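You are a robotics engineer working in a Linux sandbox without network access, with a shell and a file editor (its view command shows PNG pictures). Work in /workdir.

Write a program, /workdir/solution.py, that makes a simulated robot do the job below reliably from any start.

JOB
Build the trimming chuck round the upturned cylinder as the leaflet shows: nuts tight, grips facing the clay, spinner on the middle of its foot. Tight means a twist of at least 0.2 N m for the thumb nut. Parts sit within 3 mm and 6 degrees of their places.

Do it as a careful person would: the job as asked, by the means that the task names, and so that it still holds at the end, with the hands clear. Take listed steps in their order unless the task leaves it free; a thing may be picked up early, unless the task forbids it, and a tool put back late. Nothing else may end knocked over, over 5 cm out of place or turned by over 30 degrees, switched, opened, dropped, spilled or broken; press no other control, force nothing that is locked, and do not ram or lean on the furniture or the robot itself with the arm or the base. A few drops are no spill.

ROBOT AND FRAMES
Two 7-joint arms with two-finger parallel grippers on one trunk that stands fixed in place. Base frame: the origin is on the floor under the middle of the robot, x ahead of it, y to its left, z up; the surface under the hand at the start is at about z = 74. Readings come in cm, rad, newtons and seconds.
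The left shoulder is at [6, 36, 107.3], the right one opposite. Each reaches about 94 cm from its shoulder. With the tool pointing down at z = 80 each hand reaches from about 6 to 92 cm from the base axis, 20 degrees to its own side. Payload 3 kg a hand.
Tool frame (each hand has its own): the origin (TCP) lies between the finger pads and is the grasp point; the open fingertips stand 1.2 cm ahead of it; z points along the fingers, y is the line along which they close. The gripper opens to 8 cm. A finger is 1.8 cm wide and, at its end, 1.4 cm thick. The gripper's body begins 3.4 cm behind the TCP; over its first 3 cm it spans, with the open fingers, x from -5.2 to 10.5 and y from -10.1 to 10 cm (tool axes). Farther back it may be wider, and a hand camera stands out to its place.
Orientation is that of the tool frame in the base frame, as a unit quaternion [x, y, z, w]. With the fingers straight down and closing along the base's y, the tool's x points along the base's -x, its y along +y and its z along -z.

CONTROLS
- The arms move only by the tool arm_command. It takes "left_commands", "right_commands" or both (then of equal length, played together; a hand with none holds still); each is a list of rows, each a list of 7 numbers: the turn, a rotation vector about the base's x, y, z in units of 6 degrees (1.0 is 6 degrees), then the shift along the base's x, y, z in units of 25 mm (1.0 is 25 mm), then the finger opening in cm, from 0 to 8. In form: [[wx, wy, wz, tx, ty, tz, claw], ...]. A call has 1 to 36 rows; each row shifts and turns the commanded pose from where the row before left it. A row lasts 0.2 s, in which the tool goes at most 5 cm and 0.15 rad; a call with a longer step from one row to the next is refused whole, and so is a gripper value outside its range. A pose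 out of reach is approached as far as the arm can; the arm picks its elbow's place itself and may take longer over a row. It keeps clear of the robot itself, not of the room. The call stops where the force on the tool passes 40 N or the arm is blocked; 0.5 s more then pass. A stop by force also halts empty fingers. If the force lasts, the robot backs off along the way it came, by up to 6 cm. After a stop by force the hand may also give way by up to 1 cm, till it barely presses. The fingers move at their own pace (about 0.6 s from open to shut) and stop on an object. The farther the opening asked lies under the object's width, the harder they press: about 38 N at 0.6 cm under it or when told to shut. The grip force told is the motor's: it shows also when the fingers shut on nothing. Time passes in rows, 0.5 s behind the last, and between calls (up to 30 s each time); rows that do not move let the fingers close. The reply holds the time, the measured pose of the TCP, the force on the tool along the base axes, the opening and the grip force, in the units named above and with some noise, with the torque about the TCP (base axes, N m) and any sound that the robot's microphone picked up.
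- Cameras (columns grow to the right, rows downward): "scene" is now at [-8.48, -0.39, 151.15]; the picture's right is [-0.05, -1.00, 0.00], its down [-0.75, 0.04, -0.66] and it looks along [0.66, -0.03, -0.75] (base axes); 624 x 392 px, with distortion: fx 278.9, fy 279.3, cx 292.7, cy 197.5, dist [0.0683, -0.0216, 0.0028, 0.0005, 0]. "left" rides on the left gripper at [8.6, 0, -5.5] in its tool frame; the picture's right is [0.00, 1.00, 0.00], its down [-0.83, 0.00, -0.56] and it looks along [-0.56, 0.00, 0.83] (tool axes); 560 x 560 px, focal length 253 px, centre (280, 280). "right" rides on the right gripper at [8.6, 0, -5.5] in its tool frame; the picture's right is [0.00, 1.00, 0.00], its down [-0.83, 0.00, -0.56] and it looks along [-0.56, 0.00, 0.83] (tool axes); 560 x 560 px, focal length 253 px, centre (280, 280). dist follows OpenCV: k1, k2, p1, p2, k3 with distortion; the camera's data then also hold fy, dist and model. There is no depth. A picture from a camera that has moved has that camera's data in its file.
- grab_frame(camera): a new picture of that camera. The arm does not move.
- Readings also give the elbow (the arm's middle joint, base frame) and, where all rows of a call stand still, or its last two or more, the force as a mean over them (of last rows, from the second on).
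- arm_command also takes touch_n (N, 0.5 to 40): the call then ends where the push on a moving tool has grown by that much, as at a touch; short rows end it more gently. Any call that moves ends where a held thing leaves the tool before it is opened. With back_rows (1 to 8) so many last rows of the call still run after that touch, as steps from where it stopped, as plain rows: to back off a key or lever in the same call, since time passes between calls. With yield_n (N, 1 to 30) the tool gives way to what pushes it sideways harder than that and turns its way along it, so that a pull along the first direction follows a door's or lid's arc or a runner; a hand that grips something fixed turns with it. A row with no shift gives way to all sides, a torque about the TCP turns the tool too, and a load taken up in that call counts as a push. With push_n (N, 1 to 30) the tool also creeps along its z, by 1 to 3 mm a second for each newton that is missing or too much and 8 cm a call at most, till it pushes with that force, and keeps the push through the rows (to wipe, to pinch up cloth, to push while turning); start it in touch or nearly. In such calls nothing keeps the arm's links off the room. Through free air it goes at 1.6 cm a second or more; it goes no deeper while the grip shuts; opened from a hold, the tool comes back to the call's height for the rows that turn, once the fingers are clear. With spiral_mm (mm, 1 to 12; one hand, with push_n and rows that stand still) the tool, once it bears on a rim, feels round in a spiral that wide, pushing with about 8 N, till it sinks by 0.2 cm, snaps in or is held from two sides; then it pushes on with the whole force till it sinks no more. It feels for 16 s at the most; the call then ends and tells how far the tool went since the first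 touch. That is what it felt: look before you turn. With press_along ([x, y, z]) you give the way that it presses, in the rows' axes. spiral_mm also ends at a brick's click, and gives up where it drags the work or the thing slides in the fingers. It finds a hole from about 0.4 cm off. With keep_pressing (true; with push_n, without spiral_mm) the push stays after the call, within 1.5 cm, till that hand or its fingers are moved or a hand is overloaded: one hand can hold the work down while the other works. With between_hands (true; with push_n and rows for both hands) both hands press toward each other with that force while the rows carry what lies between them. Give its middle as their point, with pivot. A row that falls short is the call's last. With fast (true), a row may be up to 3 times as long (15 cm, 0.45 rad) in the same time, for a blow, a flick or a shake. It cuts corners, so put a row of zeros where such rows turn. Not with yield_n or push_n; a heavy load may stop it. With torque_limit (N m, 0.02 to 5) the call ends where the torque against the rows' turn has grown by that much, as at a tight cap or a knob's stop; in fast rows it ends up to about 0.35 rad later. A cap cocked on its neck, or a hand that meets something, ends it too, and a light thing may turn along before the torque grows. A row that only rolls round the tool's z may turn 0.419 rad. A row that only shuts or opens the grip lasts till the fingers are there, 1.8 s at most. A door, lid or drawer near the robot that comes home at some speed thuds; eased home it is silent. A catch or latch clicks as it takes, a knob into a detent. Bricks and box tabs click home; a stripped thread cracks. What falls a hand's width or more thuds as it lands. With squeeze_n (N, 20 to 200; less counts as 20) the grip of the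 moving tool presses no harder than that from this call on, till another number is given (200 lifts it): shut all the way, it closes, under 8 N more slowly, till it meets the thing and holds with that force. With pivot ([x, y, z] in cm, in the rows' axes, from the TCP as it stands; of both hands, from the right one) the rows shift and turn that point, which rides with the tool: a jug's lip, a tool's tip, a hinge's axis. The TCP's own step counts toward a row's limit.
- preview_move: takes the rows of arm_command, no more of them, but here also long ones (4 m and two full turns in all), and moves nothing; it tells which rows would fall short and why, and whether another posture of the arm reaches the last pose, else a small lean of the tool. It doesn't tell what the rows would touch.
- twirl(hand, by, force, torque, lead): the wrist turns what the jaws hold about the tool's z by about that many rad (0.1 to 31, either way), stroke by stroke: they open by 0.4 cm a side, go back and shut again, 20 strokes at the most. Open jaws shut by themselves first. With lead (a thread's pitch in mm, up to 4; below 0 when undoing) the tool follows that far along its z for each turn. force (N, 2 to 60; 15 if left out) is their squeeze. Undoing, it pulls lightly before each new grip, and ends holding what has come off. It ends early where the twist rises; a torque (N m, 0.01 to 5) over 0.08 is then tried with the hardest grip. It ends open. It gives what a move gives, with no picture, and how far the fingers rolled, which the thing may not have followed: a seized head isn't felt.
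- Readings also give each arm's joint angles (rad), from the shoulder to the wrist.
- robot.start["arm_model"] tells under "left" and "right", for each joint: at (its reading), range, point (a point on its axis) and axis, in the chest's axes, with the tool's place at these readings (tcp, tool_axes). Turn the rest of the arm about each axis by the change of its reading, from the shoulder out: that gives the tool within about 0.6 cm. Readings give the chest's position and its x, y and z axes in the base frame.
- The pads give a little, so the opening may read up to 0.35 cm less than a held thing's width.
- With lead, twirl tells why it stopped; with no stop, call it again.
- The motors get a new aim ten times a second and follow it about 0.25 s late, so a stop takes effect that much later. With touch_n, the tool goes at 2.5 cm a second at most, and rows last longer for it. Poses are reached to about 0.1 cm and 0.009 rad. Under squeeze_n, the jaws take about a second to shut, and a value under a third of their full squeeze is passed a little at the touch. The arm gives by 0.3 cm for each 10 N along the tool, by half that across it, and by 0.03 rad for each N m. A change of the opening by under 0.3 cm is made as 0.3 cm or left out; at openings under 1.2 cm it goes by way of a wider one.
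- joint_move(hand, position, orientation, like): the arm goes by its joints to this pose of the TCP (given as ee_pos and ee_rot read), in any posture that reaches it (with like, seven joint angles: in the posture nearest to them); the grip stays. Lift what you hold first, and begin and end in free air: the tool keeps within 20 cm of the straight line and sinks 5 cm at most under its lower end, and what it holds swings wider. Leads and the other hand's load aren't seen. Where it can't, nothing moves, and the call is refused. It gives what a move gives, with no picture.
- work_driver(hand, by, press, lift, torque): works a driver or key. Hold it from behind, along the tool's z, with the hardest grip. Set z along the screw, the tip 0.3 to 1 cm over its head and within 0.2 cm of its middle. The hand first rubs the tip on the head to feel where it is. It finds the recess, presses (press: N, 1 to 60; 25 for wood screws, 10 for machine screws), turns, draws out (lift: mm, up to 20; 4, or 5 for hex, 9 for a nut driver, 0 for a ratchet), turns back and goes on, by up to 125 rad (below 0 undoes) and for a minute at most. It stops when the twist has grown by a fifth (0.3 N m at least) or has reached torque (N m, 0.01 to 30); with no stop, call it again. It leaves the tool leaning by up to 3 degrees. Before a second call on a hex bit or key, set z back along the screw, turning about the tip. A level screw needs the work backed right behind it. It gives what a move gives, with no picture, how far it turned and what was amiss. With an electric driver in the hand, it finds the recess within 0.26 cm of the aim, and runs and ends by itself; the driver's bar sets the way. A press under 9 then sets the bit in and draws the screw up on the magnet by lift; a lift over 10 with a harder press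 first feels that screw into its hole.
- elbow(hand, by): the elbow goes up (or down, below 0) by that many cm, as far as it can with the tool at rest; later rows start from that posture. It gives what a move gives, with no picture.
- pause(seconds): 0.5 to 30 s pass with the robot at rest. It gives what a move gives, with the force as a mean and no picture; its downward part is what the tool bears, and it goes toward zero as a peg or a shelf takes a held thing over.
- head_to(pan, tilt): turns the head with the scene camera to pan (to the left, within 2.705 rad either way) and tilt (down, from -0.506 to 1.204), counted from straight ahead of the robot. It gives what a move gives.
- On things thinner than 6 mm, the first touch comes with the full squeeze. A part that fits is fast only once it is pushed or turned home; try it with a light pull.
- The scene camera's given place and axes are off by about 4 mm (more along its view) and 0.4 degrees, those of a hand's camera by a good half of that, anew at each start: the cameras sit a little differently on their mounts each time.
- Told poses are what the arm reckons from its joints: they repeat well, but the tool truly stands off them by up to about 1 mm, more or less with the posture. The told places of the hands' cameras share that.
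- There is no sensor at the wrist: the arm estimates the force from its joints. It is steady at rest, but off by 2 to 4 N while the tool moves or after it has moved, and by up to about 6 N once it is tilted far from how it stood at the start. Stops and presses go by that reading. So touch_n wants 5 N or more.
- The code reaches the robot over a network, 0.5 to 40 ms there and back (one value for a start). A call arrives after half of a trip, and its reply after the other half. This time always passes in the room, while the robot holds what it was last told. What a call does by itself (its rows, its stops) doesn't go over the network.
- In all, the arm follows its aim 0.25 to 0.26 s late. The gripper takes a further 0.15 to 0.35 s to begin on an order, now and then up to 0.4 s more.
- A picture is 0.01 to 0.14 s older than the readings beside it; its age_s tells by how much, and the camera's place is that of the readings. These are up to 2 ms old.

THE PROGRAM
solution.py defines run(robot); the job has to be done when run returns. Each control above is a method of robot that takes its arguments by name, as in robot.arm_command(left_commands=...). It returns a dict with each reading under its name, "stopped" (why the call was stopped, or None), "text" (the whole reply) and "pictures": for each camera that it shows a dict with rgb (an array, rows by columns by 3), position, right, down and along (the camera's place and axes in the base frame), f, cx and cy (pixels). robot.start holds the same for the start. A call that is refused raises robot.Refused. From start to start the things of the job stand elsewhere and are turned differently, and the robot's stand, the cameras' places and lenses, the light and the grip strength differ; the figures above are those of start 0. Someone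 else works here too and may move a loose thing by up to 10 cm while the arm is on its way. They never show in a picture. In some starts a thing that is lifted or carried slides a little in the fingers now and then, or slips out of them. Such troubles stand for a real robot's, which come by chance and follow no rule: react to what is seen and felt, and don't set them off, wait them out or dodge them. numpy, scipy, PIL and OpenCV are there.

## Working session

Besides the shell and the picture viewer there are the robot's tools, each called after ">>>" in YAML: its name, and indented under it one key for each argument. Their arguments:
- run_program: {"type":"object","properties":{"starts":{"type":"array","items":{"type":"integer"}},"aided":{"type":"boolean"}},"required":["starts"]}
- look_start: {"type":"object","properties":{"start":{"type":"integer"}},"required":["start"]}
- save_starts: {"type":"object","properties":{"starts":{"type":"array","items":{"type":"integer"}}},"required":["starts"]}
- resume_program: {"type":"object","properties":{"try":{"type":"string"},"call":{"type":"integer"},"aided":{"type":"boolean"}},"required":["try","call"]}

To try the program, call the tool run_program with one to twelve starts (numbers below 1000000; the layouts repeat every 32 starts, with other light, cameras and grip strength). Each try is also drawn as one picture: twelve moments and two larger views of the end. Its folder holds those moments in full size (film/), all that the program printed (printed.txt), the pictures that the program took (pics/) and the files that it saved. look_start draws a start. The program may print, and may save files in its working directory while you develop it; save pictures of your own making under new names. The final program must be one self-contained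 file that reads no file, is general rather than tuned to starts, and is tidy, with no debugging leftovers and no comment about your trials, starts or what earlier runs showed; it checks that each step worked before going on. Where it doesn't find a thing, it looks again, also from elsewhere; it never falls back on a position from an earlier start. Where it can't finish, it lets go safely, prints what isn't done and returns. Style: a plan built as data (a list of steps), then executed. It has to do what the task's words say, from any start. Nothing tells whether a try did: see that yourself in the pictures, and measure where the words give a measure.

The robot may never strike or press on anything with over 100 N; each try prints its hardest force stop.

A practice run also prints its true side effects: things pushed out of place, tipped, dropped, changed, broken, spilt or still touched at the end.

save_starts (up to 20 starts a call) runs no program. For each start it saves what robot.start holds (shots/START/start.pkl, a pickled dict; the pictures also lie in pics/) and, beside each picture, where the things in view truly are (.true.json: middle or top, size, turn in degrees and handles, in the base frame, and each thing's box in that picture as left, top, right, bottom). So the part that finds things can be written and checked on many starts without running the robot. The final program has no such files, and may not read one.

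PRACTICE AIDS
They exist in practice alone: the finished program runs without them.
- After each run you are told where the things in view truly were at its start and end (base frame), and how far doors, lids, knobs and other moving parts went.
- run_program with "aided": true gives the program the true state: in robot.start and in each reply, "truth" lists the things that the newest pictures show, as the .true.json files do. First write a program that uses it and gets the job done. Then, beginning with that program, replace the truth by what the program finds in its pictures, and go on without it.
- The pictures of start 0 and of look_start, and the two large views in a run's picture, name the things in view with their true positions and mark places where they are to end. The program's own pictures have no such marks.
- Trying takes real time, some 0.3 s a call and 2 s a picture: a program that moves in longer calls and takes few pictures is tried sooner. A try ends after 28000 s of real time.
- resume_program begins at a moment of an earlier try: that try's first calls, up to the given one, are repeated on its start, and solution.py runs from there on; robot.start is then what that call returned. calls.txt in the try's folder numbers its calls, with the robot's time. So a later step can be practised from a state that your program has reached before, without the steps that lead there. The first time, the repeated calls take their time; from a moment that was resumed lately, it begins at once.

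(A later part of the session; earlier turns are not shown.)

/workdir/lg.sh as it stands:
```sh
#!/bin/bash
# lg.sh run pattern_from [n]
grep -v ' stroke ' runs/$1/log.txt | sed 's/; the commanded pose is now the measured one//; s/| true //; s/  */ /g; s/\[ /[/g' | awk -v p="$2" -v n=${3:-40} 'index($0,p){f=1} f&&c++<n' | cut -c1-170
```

>>> run_program:
  starts: [3,7,9,13]
  aided: true

```text
start 3: the program ran to its end; ended at 633 s after 418 calls; force stops 0; side effects: none; picture: runs/020_start3/film.png
truly, at the start (base frame, cm): chuck plate middle [68.1, 19.9, 76.6], turned -86.0 degrees; chuck slider middle [37.4, 51.7, 74.9], turned -83.0 degrees; chuck rod middle [76.0, 51.0, 77.9], turned -90.0 degrees; rubber grip middle [65.3, -1.3, 75.9], turned 91.0 degrees; chuck slider middle [66.0, 44.5, 75.8], turned 0.0 degrees; chuck rod middle [76.0, 44.5, 77.9], turned -90.0 degrees; rubber grip middle [72.8, -18.6, 75.9], turned -56.0 degrees; chuck slider middle [49.6, 41.9, 74.9], turned 107.0 degrees; chuck rod middle [76.0, 38.0, 77.9], turned -90.0 degrees; rubber grip middle [47.9, -22.1, 75.0], turned 102.0 degrees; rim cushion middle [71.5, 1.6, 75.4], turned -88.0 degrees; leather-hard cylinder middle [74.8, -11.9, 79.1], turned 91.0 degrees; trimming spinner middle [66.5, -13.5, 75.6], turned -90.0 degrees; thumb nut middle [72.4, 42.5, 75.6], turned -114.0 degrees; thumb nut middle [47.1, 26.8, 74.7], turned -120.0 degrees; thumb nut middle [68.3, 61.2, 74.7], turned -144.0 degrees
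truly, at the end (base frame, cm): chuck plate middle [68.1, 19.9, 76.6], turned -86.0 degrees; chuck slider middle [64.0, 26.1, 77.1], turned 123.0 degrees; chuck rod middle [65.6, 15.0, 79.2], turned -116.0 degrees; rubber grip middle [72.8, 20.2, 81.8], turned 4.0 degrees; chuck slider middle [75.4, 20.4, 77.1], turned 4.0 degrees; chuck rod middle [65.1, 24.4, 79.2], turned -146.0 degrees; rubber grip middle [72.8, -18.6, 75.9], turned -56.0 degrees; chuck slider middle [64.8, 13.2, 77.1], turned -116.0 degrees; chuck rod middle [73.5, 20.3, 79.2], turned -86.0 degrees; rubber grip middle [47.9, -22.1, 75.0], turned 102.0 degrees; rim cushion middle [68.1, 20.0, 76.7], turned -110.0 degrees; leather-hard cylinder middle [68.1, 19.9, 81.4], turned 106.0 degrees; trimming spinner middle [66.5, -13.5, 75.6], turned -90.0 degrees; thumb nut middle [63.9, 11.5, 79.3], turned -97.0 degrees; thumb nut middle [77.5, 20.5, 79.3], turned -158.0 degrees; trimming board middle [66.0, -8.5, 74.4], turned -90.0 degrees
mount rod: the rod sits badly in the fingers
mount grip: no clear way for the left arm
mount grip: no clear way for the left arm
mount grip: no clear way for the left arm
mount grip: no clear way for the left arm
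mount grip: no clear way for the left arm
mount grip: no clear way for the left arm
mount grip: no clear way for the left arm
mount grip: no clear way for the left arm
mount grip: no clear way for the left arm
mount grip: no clear way for the left arm
mount grip: no clear way for the left arm
mount grip: no clear way for the left arm
mount grip: no clear way for the left arm
mount grip: no clear way for the left arm
Stopped: too many attempts.  Not done: mount grip, mount grip, mount spinner
t 633 calls 418 pics 97 real 822 cpu 69 elbow -37.71

start 7: the program ran to its end; ended at 786 s after 515 calls; force stops 0; side effects: none; picture: runs/020_start7/film.png
truly, at the start (base frame, cm): chuck plate middle [72.3, 4.1, 76.6], turned -94.0 degrees; chuck slider middle [53.2, 18.3, 74.9], turned 25.0 degrees; chuck rod middle [81.0, 36.0, 77.9], turned -90.0 degrees; rubber grip middle [79.8, -33.3, 75.9], turned -84.0 degrees; chuck slider middle [71.0, 29.5, 75.8], turned 0.0 degrees; chuck rod middle [81.0, 29.5, 77.9], turned -90.0 degrees; rubber grip middle [72.9, -11.1, 75.0], turned 2.0 degrees; chuck slider middle [72.1, 44.6, 74.9], turned 148.0 degrees; chuck rod middle [81.0, 23.0, 77.9], turned -90.0 degrees; rubber grip middle [79.5, -10.8, 75.2], turned -1.0 degrees; rim cushion middle [64.5, -16.5, 75.4], turned 158.0 degrees; leather-hard cylinder middle [53.2, -35.4, 78.2], turned -148.0 degrees; trimming spinner middle [71.5, -28.5, 75.6], turned -90.0 degrees; thumb nut middle [64.0, 21.7, 75.6], turned -109.0 degrees; thumb nut middle [92.6, 42.3, 74.7], turned 99.0 degrees; thumb nut middle [54.8, 43.2, 74.7], turned 68.0 degrees
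truly, at the end (base frame, cm): chuck plate middle [72.3, 4.1, 76.6], turned -94.0 degrees; chuck slider middle [68.2, -2.1, 77.1], turned -124.0 degrees; chuck rod middle [77.7, 3.8, 79.2], turned -93.0 degrees; rubber grip middle [77.0, 3.8, 81.8], turned -3.0 degrees; chuck slider middle [79.7, 3.6, 77.1], turned -4.0 degrees; chuck rod middle [69.3, -0.4, 79.2], turned -123.0 degrees; rubber grip middle [70.2, 8.4, 81.8], turned 117.0 degrees; chuck slider middle [69.0, 10.8, 77.1], turned 116.0 degrees; chuck rod middle [69.9, 9.0, 79.2], turned -153.0 degrees; rubber grip middle [69.7, 0.2, 81.8], turned -123.0 degrees; rim cushion middle [72.4, 4.1, 76.7], turned 155.0 degrees; leather-hard cylinder middle [72.3, 4.1, 81.4], turned -148.0 degrees; trimming spinner middle [72.2, 4.1, 86.4], turned -110.0 degrees; thumb nut middle [67.1, -3.7, 79.3], turned 74.0 degrees; thumb nut middle [68.2, 12.5, 79.3], turned 62.0 degrees; trimming board middle [71.0, -23.5, 74.4], turned -90.0 degrees
t 786 calls 515 pics 108 real 1026 cpu 80 elbow -39.5

start 9: the program ran to its end; ended at 1326 s after 793 calls; force stops 0; side effects: none; picture: runs/020_start9/film.png
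truly, at the start (base frame, cm): chuck plate middle [71.7, 17.7, 76.6], turned -96.0 degrees; chuck slider middle [46.8, 50.4, 74.9], turned 6.0 degrees; rubber grip middle [86.6, -14.8, 75.2], turned 113.0 degrees; chuck slider middle [69.6, 44.1, 75.8], turned -1.0 degrees; rubber grip middle [77.7, -13.6, 75.9], turned 112.0 degrees; chuck slider middle [85.4, 45.3, 75.4], turned 148.0 degrees; chuck rod middle [79.5, 37.4, 77.9], turned -91.0 degrees; rubber grip middle [79.1, -2.5, 75.9], turned -49.0 degrees; rim cushion middle [57.5, -19.5, 75.3], turned -133.0 degrees; leather-hard cylinder middle [54.7, -5.5, 78.7], turned -27.0 degrees; trimming spinner middle [71.5, -13.5, 75.6], turned -90.0 degrees; thumb nut middle [75.3, 58.8, 74.7], turned -10.0 degrees; thumb nut middle [51.4, 42.7, 74.7], turned -159.0 degrees; thumb nut middle [59.2, 46.6, 75.6], turned 145.0 degrees; trimming board middle [71.0, -8.5, 74.4], turned -90.0 degrees; slider board middle [69.6, 44.1, 75.3], turned -91.0 degrees
truly, at the end (base frame, cm): chuck plate middle [71.7, 17.7, 76.6], turned -96.0 degrees; chuck slider middle [68.6, 24.5, 77.1], turned 115.0 degrees; chuck rod middle [81.1, 31.5, 74.6], turned 28.0 degrees; rubber grip middle [86.6, -14.8, 75.2], turned 113.0 degrees; chuck slider middle [79.1, 17.0, 77.1], turned -6.0 degrees; chuck rod middle [68.6, 13.4, 79.2], turned 144.0 degrees; rubber grip middle [77.7, -13.6, 75.9], turned 112.0 degrees; chuck slider middle [67.4, 11.7, 77.1], turned -126.0 degrees; chuck rod middle [69.5, 22.6, 79.2], turned -155.0 degrees; rubber grip middle [76.3, 17.2, 79.0], turned -6.0 degrees; rim cushion middle [71.7, 17.7, 76.7], turned -111.0 degrees; leather-hard cylinder middle [71.5, 17.7, 81.4], turned -2.0 degrees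; trimming spinner middle [71.5, -13.5, 75.6], turned -90.0 degrees; thumb nut middle [67.8, 26.3, 79.3], turned 60.0 degrees; thumb nut middle [66.2, 10.1, 79.3], turned -180.0 degrees; thumb nut middle [81.0, 16.8, 79.3], turned -131.0 degrees
mount cushion: the right arm did not get there: stopped in row 9 (right hand): the held thing left the tool; the commanded pose is now the measured one
mount cushion: the cushion is not where it was
mount cushion: the cushion is not where it was
mount rod: the rod is not where it was
mount rod: the left arm did not get there: stopped in row 10 (left hand): the held thing left the tool; the commanded pose is now the measured one
mount rod: the way is blocked
mount rod: the rod cannot be taken
mount rod: the rod is not where it was
mount rod: the rod is not where it was
mount rod: the rod is not where it was
mount rod: the rod is not where it was
mount grip: the grip cannot be taken
mount grip: the way is blocked
mount grip: the way is blocked
Stopped: too many attempts.  Not done: mount grip, mount grip, mount grip, mount spinner
t 1326 calls 793 pics 193 real 1702 cpu 316 elbow -38.6

start 13: the program ran to its end; ended at 587 s after 387 calls; force stops 0; side effects: none; picture: runs/020_start13/film.png
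truly, at the start (base frame, cm): chuck plate middle [66.0, 13.4, 76.6], turned -97.0 degrees; chuck slider middle [48.8, 44.8, 74.9], turned -97.0 degrees; chuck rod middle [76.0, 46.0, 77.9], turned -90.0 degrees; rubber grip middle [88.6, -12.6, 75.0], turned 105.0 degrees; chuck slider middle [66.0, 39.5, 75.8], turned 0.0 degrees; chuck rod middle [76.0, 39.5, 77.9], turned -90.0 degrees; rubber grip middle [58.1, -21.5, 75.9], turned -123.0 degrees; chuck slider middle [71.6, 54.7, 74.9], turned -117.0 degrees; chuck rod middle [76.0, 33.0, 77.9], turned -90.0 degrees; rubber grip middle [71.5, -31.5, 75.0], turned 121.0 degrees; rim cushion middle [70.2, -6.4, 75.4], turned -52.0 degrees; leather-hard cylinder middle [39.6, -10.2, 78.2], turned -75.0 degrees; trimming spinner middle [66.5, -18.5, 75.6], turned -90.0 degrees; thumb nut middle [58.9, 37.7, 75.6], turned -28.0 degrees; thumb nut middle [61.3, 55.7, 74.7], turned -136.0 degrees; thumb nut middle [52.9, 29.7, 75.6], turned -161.0 degrees
truly, at the end (base frame, cm): chuck plate middle [66.0, 13.4, 76.6], turned -96.0 degrees; chuck slider middle [61.6, 7.5, 77.1], turned -126.0 degrees; chuck rod middle [62.7, 9.1, 79.2], turned -127.0 degrees; rubber grip middle [88.6, -12.6, 75.0], turned 105.0 degrees; chuck slider middle [73.4, 12.6, 77.1], turned -6.0 degrees; chuck rod middle [71.4, 12.8, 79.2], turned -7.0 degrees; rubber grip middle [70.7, 12.9, 81.8], turned -7.0 degrees; chuck slider middle [63.0, 20.3, 77.1], turned 114.0 degrees; chuck rod middle [63.8, 18.5, 79.2], turned -156.0 degrees; rubber grip middle [64.1, 17.8, 81.8], turned 114.0 degrees; rim cushion middle [66.0, 13.4, 76.7], turned -61.0 degrees; leather-hard cylinder middle [65.9, 13.4, 81.4], turned -82.0 degrees; trimming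 spinner middle [66.5, -18.5, 75.6], turned -90.0 degrees; thumb nut middle [62.2, 22.0, 79.3], turned -12.0 degrees; thumb nut middle [60.4, 5.9, 79.3], turned -109.0 degrees; thumb nut middle [75.3, 12.4, 79.3], turned -60.0 degrees
mount grip: the way is blocked
mount grip: the way is blocked
mount grip: the way is blocked
Stopped: the way is blocked.  Not done: mount grip, mount spinner
t 587 calls 387 pics 88 real 806 cpu 56 elbow -45.1
```

```bash
cd /workdir; cat /tmp/t15.txt; ./lg.sh 020_start3 '=====' 200 | grep -vE ' plate |follow|gripped' | head -100
```

```text
14 7s sli.l0>0(1) sli.l0>0(1) sli.l10>2(2) nut.l0>0(1) ~l0/72 nut.l0>0(1) ~l0/180 FAIL nut [array([93.8, 40.1, 74.7])] ~l0/180 cus.l8>6(2) rod.l0>0(0) rod.l0>0(1) rod.l0>0(1) cyl.r8>8(2) gri.l0>0(1) gri.l24>9(4) gri.r0>0(1) spi.r8>8(2)
0 6s sli.l0>0(2) sli.l8>1(1) sli.l0>0(1) nut.l8>8(2) ~l8/96 nut.l0>0(1) ~l0/180 nut.l12>8(2) ~l8/120 cus.r11>16(4) rod.l0>0(1) rod.l0>0(1) rod.l0>0(1) cyl.r0>0(0) gri.r0>0(1) gri.l0>0(1) gri.r0>0(1) spi.r0>0(1)
1 9s sli.l0>0(2) sli.l0>0(2) STAGE.l16>12(9) sli.l0>0(2) nut.l8>8(2) ~l4/84 nut.l0>0(1) ~l0/180 nut.l0>0(1) ~l0/180 cus.r0>0(2) rod.l0>0(1) rod.l0>0(1) rod.l0>0(1) cyl.r0>0(0) gri.r26>8(3) gri.r16>3(2) STAGE.r17>6(9) gri.r0>0(1) spi.r0>0(1)
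5 18s sli.l0>0(1) sli.l0>0(1) sli.l8>5(2) nut.l0>0(1) ~l0/84 nut.l8>8(2) ~l0/180 STAGE.l24>42(11) nut.l0>0(1) ~l0/180 cus.l0>0(2) rod.l0>0(0) rod.l0>0(1) rod.l0>0(1) cyl.r0>0(1) gri.l0>0(1) gri.r0>0(1) gri.r0>0(1) spi.r0>0(1)
8 10s sli.r0>0(2) sli.l10>0(2) sli.l0>0(1) nut.r0>0(1) ~r0/72 nut.l0>0(1) ~l0/180 nut.l0>0(1) ~l0/180 cus.r0>0(2) rod.l0>0(1) rod.l0>0(1) rod.l0>0(1) cyl.r0>0(0) gri.r0>0(1) gri.r0>0(1) gri.r0>0(1) spi.r0>0(1)
11 11s sli.l0>0(1) sli.l0>0(1) sli.l9>1(2) nut.l0>0(1) ~l0/84 nut.l0>0(1) ~l0/180 nut.l0>0(1) ~l0/180 STAGE.r8>6(6) cus.l0>0(2) rod.l0>0(1) rod.l0>0(1) rod.l0>0(1) cyl.r16>16(4) gri.l0>0(1) gri.l0>0(1) gri.r8>8(1) spi.l8>8(2)
12 9s sli.l0>0(1) sli.l0>0(1) sli.l8>8(4) nut.l0>0(1) ~l4/60 nut.l0>0(1) ~l0/180 nut.l0>0(1) ~l0/180 cus.r10>0(2) rod.l0>0(1) rod.l0>0(1) rod.l0>0(1) STAGE.r32>57(9) cyl.l0>0(0) gri.l0>0(1) gri.r0>0(2) gri.l0>0(1) spi.r0>0(1)
15 14s sli.l8>8(3) sli.l0>0(2) STAGE.l32>24(9) sli.l0>0(1) nut.l16>16(4) ~r24/48 nut.l0>0(1) ~l0/180 nut.l0>0(1) ~l0/180 cus.l0>0(2) rod.l8>8(1) rod.l0>0(1) rod.l0>0(1) STAGE.r32>57(9) cyl.l0>0(0) gri.r8>8(3) gri.r0>0(1) STAGE.r24>18(9) gri.r0>0(1) spi.r0>0(1)
[68s c38 p16] ===== mount slider 0 
[86s c40 p17] move slider left True 1.2 lean 0 0 open 4.4 
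[98s c50 p19] record 0.77 0.41 [-0.1 0.01 0.05] [0.01 0.26 -0.38] slider err [-0.13 0.01 -0.04] yaw -1/0.0 tilt 0/0
[103s c53 p20] load [0.72 0.74 0.74] [0. -0. 0.] [-0. -0. -0.] slider err [-0.13 -0.02 0. ] yaw 4/4.0 tilt 0/0
[108s c57 p20] touch 2.95 [-3.5 1.4 0.5] [0. 0.02] 
[110s c59 p21] load [0.73 0.76 0.76] [-0. -0. 0.] [-0. -0. 0.] slider err [-0.09 0.04 -0.02] yaw 4/4.0 tilt 0/0
[115s c63 p21] touch 2.97 [-2.3 -0.3 -0.3] [0.02 0.03] 
[119s c64 p21] STOP stopped in row 2 (left hand): it sank and bears again, or is held from two sides 
[120s c65 p21] spiral 0.06 [-3.1 0.8 -0.6] [-0.12 0.05] 
[126s c70 p22] home slider 0.7 [0.03 0.05 0.02] [-0.22 0.2 0.12] slider err [-0.02 -0.03 -0.1 ] yaw 4/4.0 tilt 0/0
[126s c70 p22] ===== mount slider 120 
[131s c72 p23] move slider left True 1.5 lean 0 0 open 4.4 
[145s c82 p25] record 0.74 0.58 [0.06 0.01 -0.05] [0.07 -0.32 0.16] slider err [-0. 0.02 -0.18] yaw -82/-83.0 tilt 1/0
[153s c85 p26] load [0.66 0.66 0.7 ] [0. -0. 0.] [0. 0. 0.] slider err [0.04 0.03 -0.17] yaw 124/124.0 tilt 1/1
[160s c88 p26] touch 0.01 [-1.7 1.6 -1. ] [-0. -0.02] 
[165s c93 p27] home slider 0.68 [-0.02 0.02 0.02] [-0.3 -0.34 -0.22] slider err [-0.01 -0.01 -0.08] yaw 124/124.0 tilt 0/0
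[165s c93 p27] ===== mount slider -120 
[169s c95 p28] move slider left True 4.4 lean 8 8 open 4.4 
[181s c105 p30] record 0.85 0.63 [-0.07 0.01 0.07] [-0.04 0.03 0.11] slider err [-0.06 0.09 -0.04] yaw 107/107.0 tilt 0/0
[188s c108 p31] load [0.95 0.95 0.98] [-0. -0. -0.] [0. -0. -0.] slider err [-0.08 -0.09 -0.02] yaw -117/-117.0 tilt 0/1
[193s c112 p31] touch 2.83 [-4.6 -0.6 -2.8] [0. -0.09] 
[195s c114 p32] load [0.95 0.95 0.97] [0. -0. 0.] [0. -0. -0.] slider err [-0.01 -0.16 -0.06] yaw -116/-116.0 tilt 0/0
[203s c118 p32] touch 0.07 [-4.3 0.6 -0.8] [-0.08 -0.08] 
[209s c123 p33] home slider 0.67 [-0.01 0.07 0.01] [0.2 -0.19 -0.95] slider err [-0.02 -0.01 -0.12] yaw -117/-117.0 tilt 0/0
[209s c123 p33] ===== mount nut 0 
[212s c125 p34] move nut left True 1.0 lean 0 0 open 4.3 
[222s c135 p36] record 1.03 0.93 [0.14 0. -0.12] [0.36 1.45 -0.19] nut err [-0.05 -0.05 -0.2 ] yaw 6/-120.0 tilt 0/0
[228s c138 p37] load [1.16 1.18 1.23] [-0. 0. 0.] [0. -0. 0.] nut err [-0.04 0.01 -0.17] yaw -32/-158.0 tilt 0/1
[233s c142 p37] touch 0.04 [-2.1 0.3 -5. ] [-0.05 -0.02] 
[238s c147 p38] home nut 0.93 [-0.08 -0.01 0.02] [0.11 -0.5 0.54] nut err [-0.01 0.07 -0.08] yaw -32/-158.0 tilt 0/0
[238s c147 p38] ===== mount nut 120 
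[242s c149 p39] move nut left True 1.1 lean 0 0 open 4.3 
[253s c157 p41] record 1.13 -0.29 [0.1 0. 0.08] [-0.03 -0.13 -0.1 ] nut err [-0.04 -0.04 0.08] yaw 17/-144.0 tilt 1/0
[259s c160 p42] load [1.16 1.18 1.22] [0. -0. 0.] [-0. -0. -0.] nut err [-0.02 -0.03 0.05] yaw 88/-73.0 tilt 0/1
[264s c164 p42] touch 0.14 [-1.9 -0.1 -2.3] [-0.04 -0.05] 
[269s c169 p43] home nut 0.98 [-0.03 -0.01 0.02] [0.09 -0.17 0.76] nut err [0.01 -0.05 -0.05] yaw 89/-73.0 tilt 0/0
[269s c169 p43] ===== mount nut -120 
[272s c171 p44] move nut left True 3.3 lean 8 8 open 4.3 
[282s c181 p46] record 0.9 -0.18 [0.16 0. 0.01] [-0.12 -0.6 -0.32] nut err [0.08 -0.03 -0.05] yaw 10/-115.0 tilt 0/0
[288s c184 p47] load [1.03 1.04 1.13] [0. 0. -0.] [-0. 0. -0.] nut err [0.04 -0.02 -0.02] yaw 28/-97.0 tilt 0/0
[293s c188 p47] touch 0.09 [-1.6 -0.6 -0.4] [-0.02 0.02] 
[298s c193 p48] home nut 0.98 [-0.06 -0.02 0.02] [-0.07 0.01 1.97] nut err [0.02 0.02 -0.07] yaw 30/-97.0 tilt 0/0
[298s c193 p48] ===== mount cushion 0 
[306s c195 p49] move cushion left True 2.0 lean 0 0 open 7.56 
[321s c205 p51] record 0.62 -0.12 [-0.26 0.01 0.34] [0.28 -1.98 -0.02] cushion err [-0.07 -0.04 0.04] yaw -5/-88.0 tilt 0/0
[326s c208 p52] load [0.74 0.74 0.75] [0. 0. 0.] [-0. 0. 0.] cushion err [-0.08 -0.05 0.03] yaw -26/-110.0 tilt 0/0
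[331s c212 p52] touch 0.28 [-1.9 1.3 -2.5] [-0.01 -0.03] 
[336s c217 p53] home cushion 0.56 [-0.01 0.08 0.04] [0.43 -1.11 1.48] cushion err [-0.06 0.01 -0.09] yaw -25/-110.0 tilt 1/1
[336s c217 p53] ===== mount rod 0 
[339s c219 p54] move rod left True 0.4 lean 0 0 open 3.0 
[348s c229 p56] record 0.49 -0.16 [-0. 0.01 -0.02] [-0.03 4.86 0.03] rod err [-0.01 0.01 -0.11] yaw -0/-90.0 tilt 0/0
[352s c232 p57] load [0.22 0.27 0.47] [0. 0. 0.] [0. -0. 0.] rod err [0.05 0.02 -0.1 ] yaw 4/-86.0 tilt 0/0
[359s c236 p57] touch 0.03 [-1. 1.2 3.7] [0.02 0. ] 
[365s c241 p58] home rod 0.63 [0.07 -0.01 0.01] [-0.11 -0.03 0.22] rod err [0. 0.07 -0.12] yaw 4/-86.0 tilt 0/0
[365s c241 p58] ===== mount rod 120 
[368s c243 p59] move rod left True 0.6 lean 0 0 open 3.0 
[378s c253 p61] record 0.39 0.15 [-0. 0. 0.04] [0.01 3.85 -0. ] rod err [-0.01 -0.01 -0.05] yaw -0/-90.0 tilt 0/0
[383s c256 p62] load [-0.16 -0.21 -0.13] [-0. 0. 0.] [-0. -0. 0.] rod err [-0.01 0.01 -0.07] yaw -57/-146.0 tilt 0/0
[383s c256 p62] !!! mount rod: the rod sits badly in the fingers 
[386s c258 p62] set down 0 [40. 4. 79.05] 
[400s c266 p63] move rod left True 0.5 lean 0 0 open 3.0 
[410s c276 p65] record 0.22 -0.09 [-0.02 0. 0.11] [-0.03 4.6 0.02] rod err [-0.01 0.06 0.01] yaw -59/-150.0 tilt 0/0
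[416s c279 p66] load [-0.19 -0.08 0.07] [0. 0. 0.15] [0. -0. -0.] rod err [0.06 0.06 -0.13] yaw -57/-147.0 tilt 0/0
[422s c283 p66] touch -0.01 [-3.3 0.8 3.1] [0.01 0.01] 
[428s c288 p67] home rod 0.6 [0.05 -0.06 0. ] [-0.11 -0.02 0.38] rod err [0.09 -0.03 -0.13] yaw -56/-146.0 tilt 0/0
[428s c288 p67] ===== mount rod -120 
[431s c290 p68] move rod left True 0.7 lean 0 0 open 3.0 
[442s c300 p70] record 0.45 0.05 [-0.13 -0. -0.04] [0.33 -2.31 0.01] rod err [-0.06 0.07 -0.06] yaw 0/-90.0 tilt 0/1
[447s c303 p71] load [0.6 0.6 0.57] [0. -0. 0.] [0. 0. -0.] rod err [-0.01 0.09 -0.13] yaw -26/-116.0 tilt 1/1
[454s c307 p71] touch 0.03 [-2.9 1.2 1.9] [0.06 0. ] 
[460s c312 p72] home rod 0.53 [-0.08 -0.09 0. ] [-0.05 -0.07 0.84] rod err [0.05 0.01 -0.11] yaw -25/-116.0 tilt 0/0
[460s c312 p72] ===== mount cylinder 0 
[467s c315 p73] move cylinder right True 3.0 lean 16 16 open 7.2 
[478s c325 p75] record 0.48 0.15 [-0.08 0.01 0.13] [0.24 0.45 -0.07] cylinder err [-0.14 -0.04 0. ] yaw 2/91.0 tilt 1/1
[483s c328 p76] load [0.58 0.58 0.59] [0. 0. -0.] [0. -0. 0.] cylinder err [-0.11 -0.06 -0. ] yaw 18/107.0 tilt 0/0
[486s c330 p76] touch 0.13 [-0.7 0.5 -1.5] [0.05 -0. ] 
[491s c335 p77] home cylinder 0.63 [0.09 0.01 0. ] [0.14 -0.19 1.19] cylinder err [-0.01 0.05 -0.01] yaw 20/107.0 tilt 0/0
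[491s c335 p77] ===== mount grip 0 
[495s c337 p78] move grip left True 1.8 lean 0 0 open 4.2 
[503s c340 p79] move grip left True 0.8 lean 0 0 open 4.2 
[512s c348 p81] record 0.71 0.18 [-0.17 -0.03 0.2 ] [-0.14 1.01 0.03] grip err [-0.02 0.15 0.05] yaw 91/91.0 tilt 1/0
[518s c351 p82] load [0.71 0.71 0.72] [0. -0. 0.] [-0. -0. -0.] grip err [0.16 0.08 -0.01] yaw 4/4.0 tilt 0/0
[524s c356 p82] touch 1.4 [-2.8 1.1 -0.3] [0.09 0.01] 
[530s c357 p82] push 0.19 [-2.7 -0.2 2.4] 
[536s c362 p83] home grip 0.94 [-0.06 -0.01 0.01] [0.02 -0.18 -0.03] grip err [-0.04 0.03 -0.18] yaw 4/4.0 tilt 0/1
[536s c362 p83] ===== mount grip 120 
[544s c365 p84] move grip left True 3.4 lean 8 8 open 4.2 
[547s c366 p84] !!! mount grip: no clear way for the left arm 
[551s c369 p85] move grip left True 3.4 lean 8 8 open 4.2 
[554s c370 p85] !!! mount grip: no clear way for the left arm 
[558s c373 p86] move grip left True 3.4 lean 8 8 open 4.2 
[560s c374 p86] !!! mount grip: no clear way for the left arm 
[564s c377 p87] move grip left True 3.4 lean 8 8 open 4.2 
[567s c378 p87] !!! mount grip: no clear way for the left arm 
[571s c381 p88] move grip left True 3.4 lean 8 8 open 4.2 
[574s c382 p88] !!! mount grip: no clear way for the left arm 
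[577s c385 p89] move grip left True 3.4 lean 8 8 open 4.2 
[580s c386 p89] !!! mount grip: no clear way for the left arm 
[584s c389 p90] move grip left True 3.4 lean 8 8 open 4.2 
[587s c390 p90] !!! mount grip: no clear way for the left arm 
```

```bash
cd /workdir && ./lg.sh 020_start9 'mount cushion 0' 260 | grep -vE ' plate |gripped' | cut -c1-140
```

```text
[325s c207 p50] ===== mount cushion 0 
[334s c210 p51] follow cushion 0.61 0.21 1.42 cushion err [0.07 0.02 -0.04] yaw -0/-133.0 tilt 16/17
[334s c210 p51] move cushion right True 4.3 lean 8 14 open 7.56 
[340s c212 p52] follow cushion 0.57 0.16 6.23 cushion err [0.15 0.03 -0.19] yaw 6/-133.0 tilt 16/17
[340s c212 p52] move cushion right True 4.3 lean 6 15 open 7.56 
[345s c214 p53] follow cushion 0.52 0.12 0.68 cushion err [0.1 0.07 -0.09] yaw 6/-133.0 tilt 16/17
[354s c222 p54] record 0.73 -0.1 [-0.39 -0. 0.36] [0.05 -1.12 -0. ] cushion err [0.11 0.1 0.02] yaw 6/-133.0 tilt 16/17
[358s c224 p54] SOUND heard thud 
[358s c224 p54] STOP stopped in row 9 (right hand): the held thing left the tool 
[358s c224 p54] !!! mount cushion: the right arm did not get there: stopped in row 9 (right hand): the held thing left the tool 
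[367s c230 p56] follow cushion 0.53 0.06 1.79 cushion err [0.01 -0.03 -0.04] yaw -2/-102.0 tilt 0/0
[367s c230 p56] move cushion left True 2.5 lean 0 0 open 7.56 
[377s c233 p57] follow cushion 0.1 0.09 2.2 cushion err [-0.03 0.05 -0.04] yaw -4/-102.0 tilt 0/0
[377s c233 p57] !!! mount cushion: the cushion is not where it was 
[391s c240 p59] follow cushion 0.38 0.03 0.25 cushion err [0.05 -0.04 -0.04] yaw -0/-102.0 tilt 0/0
[391s c240 p59] move cushion left True 2.5 lean 0 0 open 7.56 
[400s c243 p60] follow cushion 0.02 0.12 2.35 cushion err [-0.04 0.05 -0.04] yaw -2/-102.0 tilt 0/0
[400s c243 p60] !!! mount cushion: the cushion is not where it was 
[414s c250 p62] follow cushion 0.43 0.03 3.68 cushion err [0.06 -0.02 -0.04] yaw 3/-102.0 tilt 0/0
[414s c250 p62] move cushion left True 2.5 lean 0 0 open 7.56 
[424s c253 p63] follow cushion 0.21 0.11 0.31 cushion err [0.01 0.07 -0.04] yaw 3/-102.0 tilt 0/0
[434s c261 p64] record 0.35 -0.08 [-0.21 0.02 0.28] [-0.26 -2.38 -0.05] cushion err [0.02 -0. -0. ] yaw 2/-102.0 tilt 0/0
[439s c264 p65] load [0.7 0.71 0.71] [0. 0. 0.] [-0. -0. 0.] cushion err [0.06 0.09 0.03] yaw -6/-111.0 tilt 0/1
[444s c268 p65] touch 0.29 [1.5 0.3 -0.1] [0.07 -0.02] 
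[449s c273 p66] ===== mount rod 0 
[452s c275 p67] follow rod 0.05 0.06 0.1 rod err [0. 0.17 -0. ] yaw -1/-91.0 tilt 0/0
[452s c275 p67] !!! mount rod: the rod is not where it was 
[462s c281 p69] follow rod 0.27 0.06 0.09 rod err [-0. 0.18 -0.01] yaw -1/-91.0 tilt 0/0
[462s c281 p69] move rod left True 0.5 lean 0 0 open 3.0 
[464s c283 p70] follow rod 0.15 0.15 0.16 rod err [0. 0.03 -0.01] yaw -1/-91.0 tilt 0/0
[472s c291 p71] record 0.41 0.06 [0.02 0.02 -0.09] [0.07 -1.42 0.01] rod err [-0.02 -0. 0. ] yaw -1/-91.0 tilt 0/0
[477s c294 p72] load [0.43 0.43 0.43] [0. 0. 0.] [-0. 0. 0.] rod err [0.01 0.04 -0.04] yaw -6/-96.0 tilt 0/0
[484s c298 p72] touch 0.02 [1.4 0.1 1. ] [0.06 0.06] 
[490s c303 p73] home rod 0.5 [0.12 0.06 0. ] [0.08 -0.1 -0.21] rod err [0.01 0.05 -0.03] yaw -6/-96.0 tilt 0/0
[490s c303 p73] ===== mount rod 120 
[493s c305 p74] follow rod 0.14 0.05 0.03 rod err [0.04 0.17 -0.03] yaw -1/-91.0 tilt 0/0
[493s c305 p74] move rod left True 0.6 lean 0 0 open 3.0 
[494s c307 p75] follow rod 0.17 0.15 1.33 rod err [-0. 0.03 -0.03] yaw -2/-91.0 tilt 0/0
[503s c315 p76] record 0.45 -0.2 [0.08 0.02 -0.16] [-0.05 -1.51 0.09] rod err [-0.02 -0.01 -0.06] yaw -2/-92.0 tilt 0/0
[507s c317 p76] STOP stopped in row 10 (left hand): the held thing left the tool 
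[507s c317 p76] !!! mount rod: the left arm did not get there: stopped in row 10 (left hand): the held thing left the tool 
[520s c323 p78] follow rod 0.52 0.18 0.13 rod err [0. 0.09 -0. ] yaw -1/-91.0 tilt 0/0
[520s c323 p78] move rod left True 0.5 lean 0 0 open 3.0 
[524s c325 p79] follow rod 0.32 0.02 0.58 rod err [0.02 0.09 -0. ] yaw -0/-91.0 tilt 0/0
[533s c333 p80] record 0.5 -0.03 [0.02 0.01 -0.1 ] [0.17 -1.41 0.01] rod err [0.02 -0.01 -0.03] yaw -1/-90.0 tilt 0/0
[538s c336 p81] load [0.46 0.47 0.5 ] [-0. -0. -0.] [0. 0. -0.] rod err [-0.02 0.12 -0.03] yaw -66/-155.0 tilt 0/0
[545s c340 p81] touch 0.04 [1.6 0.3 0.5] [-0.03 -0.02] 
[550s c345 p82] home rod 0.6 [0.07 -0.02 0.01] [-0.15 -0.14 1.27] rod err [0.05 0.06 -0.08] yaw -64/-155.0 tilt 0/0
[550s c345 p82] ===== mount rod -120 
[554s c347 p83] follow rod 0.2 0.97 32.27 rod err [5.5 -2.98 2.4 ] yaw 5/28.0 tilt 0/90
[554s c347 p83] !!! mount rod: the way is blocked 
[567s c351 p84] follow rod 0.2 0.36 10.64 rod err [5.18 -2.81 2.4 ] yaw 16/28.0 tilt 0/90
[569s c353 p85] follow rod 0.26 2.77 91.07 rod err [6.46 -3.29 -0. ] yaw 0/28.0 tilt 90/90
[569s c353 p85] !!! mount rod: the rod cannot be taken 
[575s c357 p86] follow rod -1 0.0 90.0 rod err [6.46 -3.29 -0. ] yaw 0/28.0 tilt 0/90
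[575s c357 p86] !!! mount rod: the rod is not where it was 
[773s c411 p107] follow rod 0.07 0.1 0.04 nut err [-8.45 29.11 -3.79] yaw 89/60.0 tilt 90/0
[773s c411 p107] !!! mount rod: the rod is not where it was 
[785s c417 p109] follow rod -0.05 0.75 15.53 rod err [-4.83 22.67 2.62] yaw 87/28.0 tilt 14/90
[785s c417 p109] !!! mount rod: the rod is not where it was 
[796s c423 p111] follow rod -0.01 0.35 0.05 rod err [-1.82 5.77 3.3 ] yaw -1/28.0 tilt 0/90
[796s c423 p111] !!! mount rod: the rod is not where it was 
[807s c429 p113] follow rod 0.19 1.79 19.7 rod err [-0.02 0.17 0.17] yaw -5/-96.0 tilt 2/0
[807s c429 p113] move rod left True 0.6 lean 1 1 open 3.0 
[810s c431 p114] follow rod 0.91 0.28 1.93 rod err [0.01 0.06 -0.08] yaw -6/-96.0 tilt 0/0
[810s c431 p114] move rod left True 0.6 lean 0 0 open 3.0 
[811s c433 p115] follow rod 0.87 0.01 0.24 rod err [0.02 0.06 -0.08] yaw -6/-96.0 tilt 0/0
[820s c441 p116] record -1 -1 [-0.03 0. -0. ] [-0.02 -0.14 0.02] rod err [0.06 0.03 -0.07] yaw -6/-96.0 tilt 0/0
[827s c444 p117] load [0.14 0.19 0.31] [0. 0. 0.] [-0. 0. 0.] rod err [0.06 0.05 -0.08] yaw -126/144.0 tilt 0/0
[834s c448 p117] touch 0.0 [1.7 -0.5 0.3] [0.05 -0.05] 
[839s c453 p118] home rod 0.41 [0.01 0.06 -0. ] [-0.22 -0. -3.33] rod err [-0.01 0.02 -0.07] yaw -129/144.0 tilt 0/0
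[839s c453 p118] ===== mount cylinder 0 
[842s c455 p119] follow cylinder 0.59 0.23 3.54 cylinder err [0.11 0.05 -0.09] yaw 2/-27.0 tilt 11/11
[842s c455 p119] move cylinder left True 0.7 lean 10 1 open 7.2 
[844s c457 p120] follow cylinder 0.59 0.01 1.58 cylinder err [0.12 0.05 -0.1 ] yaw 0/-27.0 tilt 11/11
[853s c465 p121] record 0.53 0.29 [-0.02 0.02 0.06] [0.18 0.07 -0.03] cylinder err [0.07 -0.03 -0.05] yaw 0/-27.0 tilt 11/11
[858s c468 p122] load [0.52 0.53 0.53] [0. 0. 0.] [0. 0. -0.] cylinder err [0.05 0.02 -0.04] yaw 24/-3.0 tilt 0/0
[863s c472 p122] touch 0.05 [1.5 0.3 0.4] [0.04 0. ] 
[868s c477 p123] home cylinder 0.65 [0.04 0.01 0.02] [0.01 0.13 1.01] cylinder err [0.06 0.04 -0. ] yaw 25/-3.0 tilt 0/0
[868s c477 p123] ===== mount grip 0 
[870s c479 p124] follow grip 0.99 0.1 1.83 grip err [0.05 0.08 -0.01] yaw -50/-49.0 tilt 0/0
[870s c479 p124] move grip left True 5.6 lean 16 16 open 4.2 
[875s c481 p125] follow grip 0.82 0.07 1.13 grip err [0.01 0.03 -0.03] yaw -49/-49.0 tilt 0/0
[885s c489 p126] record 0.91 0.5 [-0.19 0.03 0.21] [-0.05 -1.81 0.23] grip err [0.02 -0.07 -0.05] yaw -49/-49.0 tilt 0/0
[889s c492 p127] load [0.79 0.78 0.8 ] [0. 0. 0.] [0. -0. 0.] grip err [0.05 0. -0.1 ] yaw -6/-6.0 tilt 0/0
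[897s c497 p127] touch -0.27 [2.4 0.7 0.3] [0.03 0.1 ] 
[899s c498 p127] push -1.0 [1.9 0.2 1.2] 
[904s c503 p128] home grip -1 [0. 0. 0.] [0. 0. 0.] grip err [0.04 -0.03 2.74] yaw -6/-6.0 tilt 0/0
[908s c505 p129] home grip -0.36 [0.01 0.01 -0. ] [-0.08 -0.01 4.17] grip err [0. -0.03 2.75] yaw -2/-6.0 tilt 0/0
[908s c505 p129] follow grip 0.95 2.66 5.9 grip err [-0.01 0.17 0.09] yaw -7/-6.0 tilt 2/0
[909s c507 p130] follow grip 0.97 0.05 0.18 grip err [-0.02 0.19 0.05] yaw -7/-6.0 tilt 2/0
[909s c507 p130] move grip left True 1.0 lean 8 6 open 4.2 
[913s c509 p131] follow grip 0.97 0.01 0.03 grip err [-0.02 0.19 0.05] yaw -7/-6.0 tilt 2/0
[923s c517 p132] record -1 -1 [0. 0. 0.] [0. 0. 0.] grip err [0.01 0.02 0.04] yaw -7/-7.0 tilt 2/1
[925s c520 p133] load [0.09 0.51 0.88] [-0.19 0.03 0.26] [0.09 -3.49 0.21] grip err [0.21 0.05 -0.23] yaw -6/-6.0 tilt 4/2
[931s c523 p133] touch -0.3 [2.1 -0.2 -0.5] [0.01 0.05] 
[933s c524 p133] push -1.01 [1.2 -0.9 -0.5] 
[938s c529 p134] home grip -0.9 [0.08 -0.08 -0. ] [-0. -0. 0.75] grip err [0.24 0.02 2.74] yaw -5/-6.0 tilt 0/0
[942s c531 p135] home grip -0.48 [-0.05 -0.05 -0. ] [0.06 0.05 5.56] grip err [0.12 0.05 2.73] yaw -0/-6.0 tilt 0/0
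[942s c531 p135] follow grip 0.81 2.63 5.45 grip err [0.06 0.19 0.1 ] yaw -5/-6.0 tilt 2/0
[944s c533 p136] follow grip 1.0 0.07 2.69 grip err [0.04 0.21 0.05] yaw -6/-6.0 tilt 1/0
[944s c533 p136] move grip left True 1.1 lean 8 7 open 4.2 
[948s c535 p137] follow grip 1.01 0.02 0.22 grip err [0.04 0.21 0.03] yaw -6/-6.0 tilt 1/0
[957s c543 p138] record -1 -1 [0. 0. 0.] [0. 0. 0.] grip err [-0.07 0.01 0.05] yaw -6/-6.0 tilt 1/0
[960s c546 p139] load [-0.05 0.61 0.96] [-0.26 0.02 0.29] [0.22 -2.77 -0.02] grip err [0.21 0.04 -0.28] yaw -6/-6.0 tilt 3/1
[967s c551 p139] touch -0.28 [1.6 -0.5 -0.9] [0.04 0. ] 
[970s c552 p139] push -1.0 [1.8 0.5 -0.3] 
[975s c557 p140] home grip -0.9 [0.1 -0.02 -0. ] [-0.01 -0.01 0.25] grip err [0.27 -0.05 2.75] yaw -6/-6.0 tilt 0/0
[978s c559 p141] home grip -0.49 [-0.09 -0.06 -0. ] [-0.04 0.08 4.3 ] grip err [0.12 -0.03 2.73] yaw -1/-6.0 tilt 0/0
[978s c559 p141] follow grip 1.01 2.73 6.13 grip err [0.05 0.13 0.01] yaw -7/-6.0 tilt 3/0
[980s c561 p142] follow grip 1.01 0.07 2.22 grip err [0.07 0.18 0.05] yaw -6/-6.0 tilt 1/0
[980s c561 p142] move grip left True 1.1 lean 8 7 open 4.2 
[984s c563 p143] follow grip 1.01 0.01 0.03 grip err [0.07 0.19 0.06] yaw -6/-6.0 tilt 1/0
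[993s c571 p144] record -1 -1 [0. 0. 0.] [0. 0. 0.] grip err [0.02 0.02 0.02] yaw -6/-6.0 tilt 1/1
[996s c574 p145] load [0.12 0.39 0.82] [-0.16 0.03 0.24] [0.44 -2.85 0.57] grip err [0.12 0.1 -0.33] yaw -7/-6.0 tilt 3/1
[1003s c579 p145] touch -0.25 [1.7 -0.2 0.4] [-0.02 0. ] 
[1006s c580 p145] push -0.98 [2.7 0.1 0.5] 
[1011s c585 p146] home grip -0.87 [0.12 -0.09 -0. ] [-0. 0.05 1.19] grip err [0.28 -0.01 2.74] yaw -5/-6.0 tilt 0/0
[1014s c587 p147] home grip -0.48 [-0.11 -0.01 0.01] [0.08 0.03 3.01] grip err [0.08 0.1 2.74] yaw -3/-6.0 tilt 0/0
[1014s c587 p147] follow grip 1.04 2.65 4.02 grip err [-0.02 0.17 0.1 ] yaw -6/-6.0 tilt 2/0
[1016s c589 p148] follow grip 1.05 0.03 2.74 grip err [-0.01 0.18 0.07] yaw -5/-6.0 tilt 1/0
[1016s c589 p148] move grip left True 1.3 lean 8 9 open 4.2 
[1020s c591 p149] follow grip 1.04 0.0 0.14 grip err [-0.01 0.18 0.07] yaw -5/-6.0 tilt 1/0
[1029s c599 p150] record -1 -1 [0. 0. 0.] [0. 0. 0.] grip err [-0.03 0.02 -0.01] yaw -5/-5.0 tilt 0/0
[1032s c602 p151] load [0.31 0.5 0.88] [-0.34 0.03 0.26] [0.28 -1.06 -0.07] grip err [0.25 -0.02 -0.35] yaw -5/-6.0 tilt 1/0
[1039s c607 p151] touch -0.26 [0.5 -0.2 0.5] [0.01 0.01] 
[1041s c608 p151] push -0.93 [1.7 0.2 1.1] 
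[1046s c613 p152] home grip -0.91 [0.11 -0.07 0. ] [0.01 -0.02 -1.18] grip err [0.25 0.05 2.75] yaw -7/-6.0 tilt 0/0
[1050s c615 p153] home grip -0.55 [0.05 -0.06 -0. ] [0.03 0.04 6. ] grip err [0.21 0.04 2.74] yaw 0/-6.0 tilt 0/0
[1050s c615 p153] follow grip 0.9 4.44 97.59 grip err [-0.42 -0.71 -1.59] yaw -25/-6.0 tilt 90/0
[1053s c617 p154] follow grip 1.04 1.83 96.02 grip err [0.01 0.13 -0.03] yaw -6/-6.0 tilt 1/0
[1055s c619 p155] follow grip 1.01 0.11 0.59 grip err [0. 0.2 0.06] yaw -6/-6.0 tilt 1/0
[1055s c619 p155] move grip left True 1.1 lean 8 7 open 4.2 
[1059s c621 p156] follow grip 1.01 0.02 0.07 grip err [0. 0.21 0.08] yaw -6/-6.0 tilt 1/0
[1069s c629 p157] record -1 -1 [0. 0. 0.] [0. 0. 0.] grip err [-0.07 0.07 0.08] yaw -6/-6.0 tilt 1/0
[1072s c632 p158] load [0.05 0.5 0.9 ] [-0.33 0.03 0.34] [0.25 -3.73 0.06] grip err [0.2 0.07 -0.37] yaw -6/-6.0 tilt 4/1
[1079s c637 p158] touch -0.27 [2.5 -1.3 -0.1] [0.02 0.02] 
[1081s c638 p158] push -0.93 [1.5 -0.4 -0.7] 
[1086s c643 p159] home grip -0.9 [0.01 -0. -0. ] [-0.03 0.01 1.24] grip err [0.19 -0.01 2.75] yaw -5/-7.0 tilt 0/0
[1090s c645 p160] home grip -0.56 [0.07 0.01 0.01] [0.01 0.06 6.19] grip err [0.27 -0.02 2.75] yaw 0/-7.0 tilt 0/0
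[1090s c645 p160] follow grip 1.03 2.74 7.29 grip err [0.03 0.07 0.02] yaw -7/-7.0 tilt 1/0
[1092s c647 p161] follow grip 1.03 0.09 0.48 grip err [-0.01 0.13 0.08] yaw -7/-7.0 tilt 0/0
[1092s c647 p161] move grip left True 1.1 lean 8 8 open 4.2 
[1096s c649 p162] follow grip 1.02 0.01 0.05 grip err [-0.01 0.14 0.09] yaw -7/-7.0 tilt 0/0
[1105s c657 p163] record -1 -1 [0. 0. 0.] [0. 0. 0.] grip err [-0.06 0.06 0.12] yaw -7/-7.0 tilt 0/0
[1108s c660 p164] load [-0.01 0.6 0.99] [-0.33 0.03 0.37] [0.2 -2.1 0.02] grip err [0.18 0.05 -0.27] yaw -6/-6.0 tilt 2/0
[1115s c665 p164] touch -0.25 [0.9 0.6 0.5] [0.03 0.01] 
[1118s c666 p164] push -0.96 [0.3 1.2 0.3] 
[1123s c671 p165] home grip -0.91 [0.09 -0. -0. ] [0.01 -0.01 -0.47] grip err [0.26 0.08 2.74] yaw -6/-6.0 tilt 0/0
[1126s c673 p166] home grip -0.48 [0.1 0.09 0. ] [-0.03 -0.01 -0.17] grip err [0.27 0.18 2.74] yaw -6/-6.0 tilt 0/0
[1126s c673 p166] follow grip 0.79 2.7 2.09 grip err [0.06 0.1 0.05] yaw -5/-6.0 tilt 2/0
[1128s c675 p167] follow grip 0.96 0.15 2.06 grip err [0.09 0.04 -0.08] yaw -5/-6.0 tilt 0/0
[1128s c675 p167] move grip left True 1.2 lean 8 8 open 4.2 
[1132s c677 p168] follow grip 0.97 0.03 0.19 grip err [0.1 0.03 -0.1 ] yaw -5/-6.0 tilt 0/0
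[1142s c685 p169] record -1 -1 [0. 0. 0.] [0. 0. 0.] grip err [-0.04 0.02 -0.1 ] yaw -5/-6.0 tilt 0/0
[1144s c688 p170] load [0.47 0.48 0.79] [-0.18 0.04 0.13] [0.11 -1.78 0.54] grip err [0.17 0.05 -0.23] yaw -6/-6.0 tilt 2/0
[1152s c693 p170] touch -0.16 [1.7 -0.7 0. ] [-0. -0.01] 
[1154s c694 p170] push -0.98 [2.3 0. -0.4] 
[1160s c699 p171] home grip -0.93 [0.06 -0.05 -0. ] [0. -0. -1.19] grip err [0.23 0.04 2.73] yaw -7/-6.0 tilt 0/0
[1163s c701 p172] home grip -0.48 [-0.03 0.07 0. ] [0.03 -0.06 -0.31] grip err [0.16 0.19 2.73] yaw -6/-6.0 tilt 0/0
[1163s c701 p172] follow grip 0.9 2.87 0.62 grip err [0.05 0.06 -0.14] yaw -6/-6.0 tilt 1/0
[1165s c703 p173] follow grip 1.08 0.17 0.56 grip err [-0.01 0.14 -0. ] yaw -6/-6.0 tilt 0/0
[1165s c703 p173] move grip left True 1.2 lean 8 8 open 4.2 
[1169s c705 p174] follow grip 1.07 0.03 0.08 grip err [-0.01 0.15 0.02] yaw -6/-6.0 tilt 0/0
[1178s c713 p175] record -1 -1 [0. 0. 0.] [0. 0. 0.] grip err [-0.03 0.04 -0.08] yaw -6/-6.0 tilt 1/1
[1181s c716 p176] load [0.37 0.42 0.79] [-0.27 0.03 0.17] [0.22 -2.5 0.16] grip err [0.26 -0.01 -0.32] yaw -6/-6.0 tilt 3/1
[1186s c719 p176] touch -0.26 [2.5 -0.6 0.5] [-0.01 0.07] 
[1189s c720 p176] push -0.93 [2.4 0.9 -0.4] 
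[1194s c725 p177] home grip -0.88 [0.1 -0.06 -0. ] [-0. -0.01 -0.08] grip err [0.06 0.02 2.72] yaw -6/-7.0 tilt 0/0
[1198s c727 p178] home grip -0.46 [0.02 0.01 0.01] [0.02 -0.11 0.47] grip err [0.04 0.2 2.72] yaw -5/-7.0 tilt 1/0
[1198s c727 p178] follow grip 0.72 2.65 2.13 grip err [0.03 0.18 0.07] yaw -6/-7.0 tilt 2/0
[1199s c729 p179] follow grip 0.85 0.26 1.95 grip err [0.06 0.01 -0.14] yaw -6/-7.0 tilt 0/0
[1199s c729 p179] move grip left True 1.2 lean 8 8 open 4.2 
[1203s c731 p180] follow grip 0.7 0.13 2.41 grip err [0.04 0.07 -0.02] yaw -5/-7.0 tilt 2/0
[1213s c739 p181] record -1 -1 [0. 0. 0.] [0. 0. 0.] grip err [0.05 -0.03 -0.06] yaw -5/-6.0 tilt 2/1
[1216s c742 p182] load [0.33 0.57 0.98] [-0.15 0.04 0.18] [0.18 -0.36 0.43] grip err [0.17 -0.02 -0.3 ] yaw -6/-6.0 tilt 1/2
[1223s c747 p182] touch -0.28 [0.4 1.6 -0.1] [-0.01 0.02] 
[1226s c748 p182] push -0.92 [1.1 -0.2 0.5] 
[1231s c753 p183] home grip -0.93 [0.02 -0.01 -0. ] [-0.01 -0. -0.85] grip err [0.22 -0.03 2.73] yaw -7/-6.0 tilt 0/0
[1234s c755 p184] home grip -0.52 [-0.09 -0.08 -0. ] [0.04 0.04 5.13] grip err [0.12 -0.06 2.73] yaw -1/-6.0 tilt 0/0
[1234s c755 p184] follow grip 1.08 2.74 5.98 grip err [-0.01 0.09 -0. ] yaw -6/-6.0 tilt 1/0
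[1236s c757 p185] follow grip 1.04 0.1 1.94 grip err [-0.03 0.17 0.05] yaw -6/-6.0 tilt 1/0
[1236s c757 p185] move grip left True 1.3 lean 8 9 open 4.2 
[1240s c759 p186] follow grip 0.91 0.01 0.62 grip err [-0.02 0.16 0.05] yaw -6/-6.0 tilt 1/0
[1250s c767 p187] record -1 -1 [0. 0. 0.] [0. 0. 0.] grip err [-0.03 0.06 0.03] yaw -6/-6.0 tilt 1/0
[1252s c770 p188] load [0.31 0.56 0.91] [-0.23 0.03 0.27] [-0.26 -0.62 0.28] grip err [0.18 0.01 -0.32] yaw -6/-6.0 tilt 1/1
[1260s c775 p188] touch -0.29 [2. -1.1 -0.9] [-0.03 0.02] 
[1262s c776 p188] push -1.0 [2.3 -0.2 -0.9] 
[1267s c781 p189] home grip -0.9 [0.09 -0.02 -0. ] [0.01 -0.01 -0.51] grip err [0.16 0.06 2.73] yaw -6/-6.0 tilt 0/0
[1271s c783 p190] home grip -0.54 [0.02 -0.08 0.01] [0.04 0.01 6.26] grip err [0.12 0.01 2.73] yaw 1/-6.0 tilt 0/0
[1271s c783 p190] follow grip 0.79 2.7 6.58 grip err [0. 0.12 0.04] yaw -6/-6.0 tilt 2/0
[1273s c785 p191] follow grip 0.85 1.74 131.82 grip err [-0.7 -0.44 -1.46] yaw 106/-6.0 tilt 94/0
[1273s c785 p191] !!! mount grip: the grip cannot be taken 
[1284s c789 p192] follow grip 1.2 0.84 24.41 grip err [-1.13 0.12 -1.01] yaw -71/-6.0 tilt 77/0
[1284s c789 p192] !!! mount grip: the way is blocked 
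[1306s c792 p193] follow grip 1.15 0.18 7.1 grip err [-1.13 0.18 -0.83] yaw -64/-6.0 tilt 75/0
[1306s c792 p193] !!! mount grip: the way is blocked 
[1306s c792 p193] !!! Stopped: too many attempts. Not done: mount grip, mount grip, mount grip, mount spinner 
```

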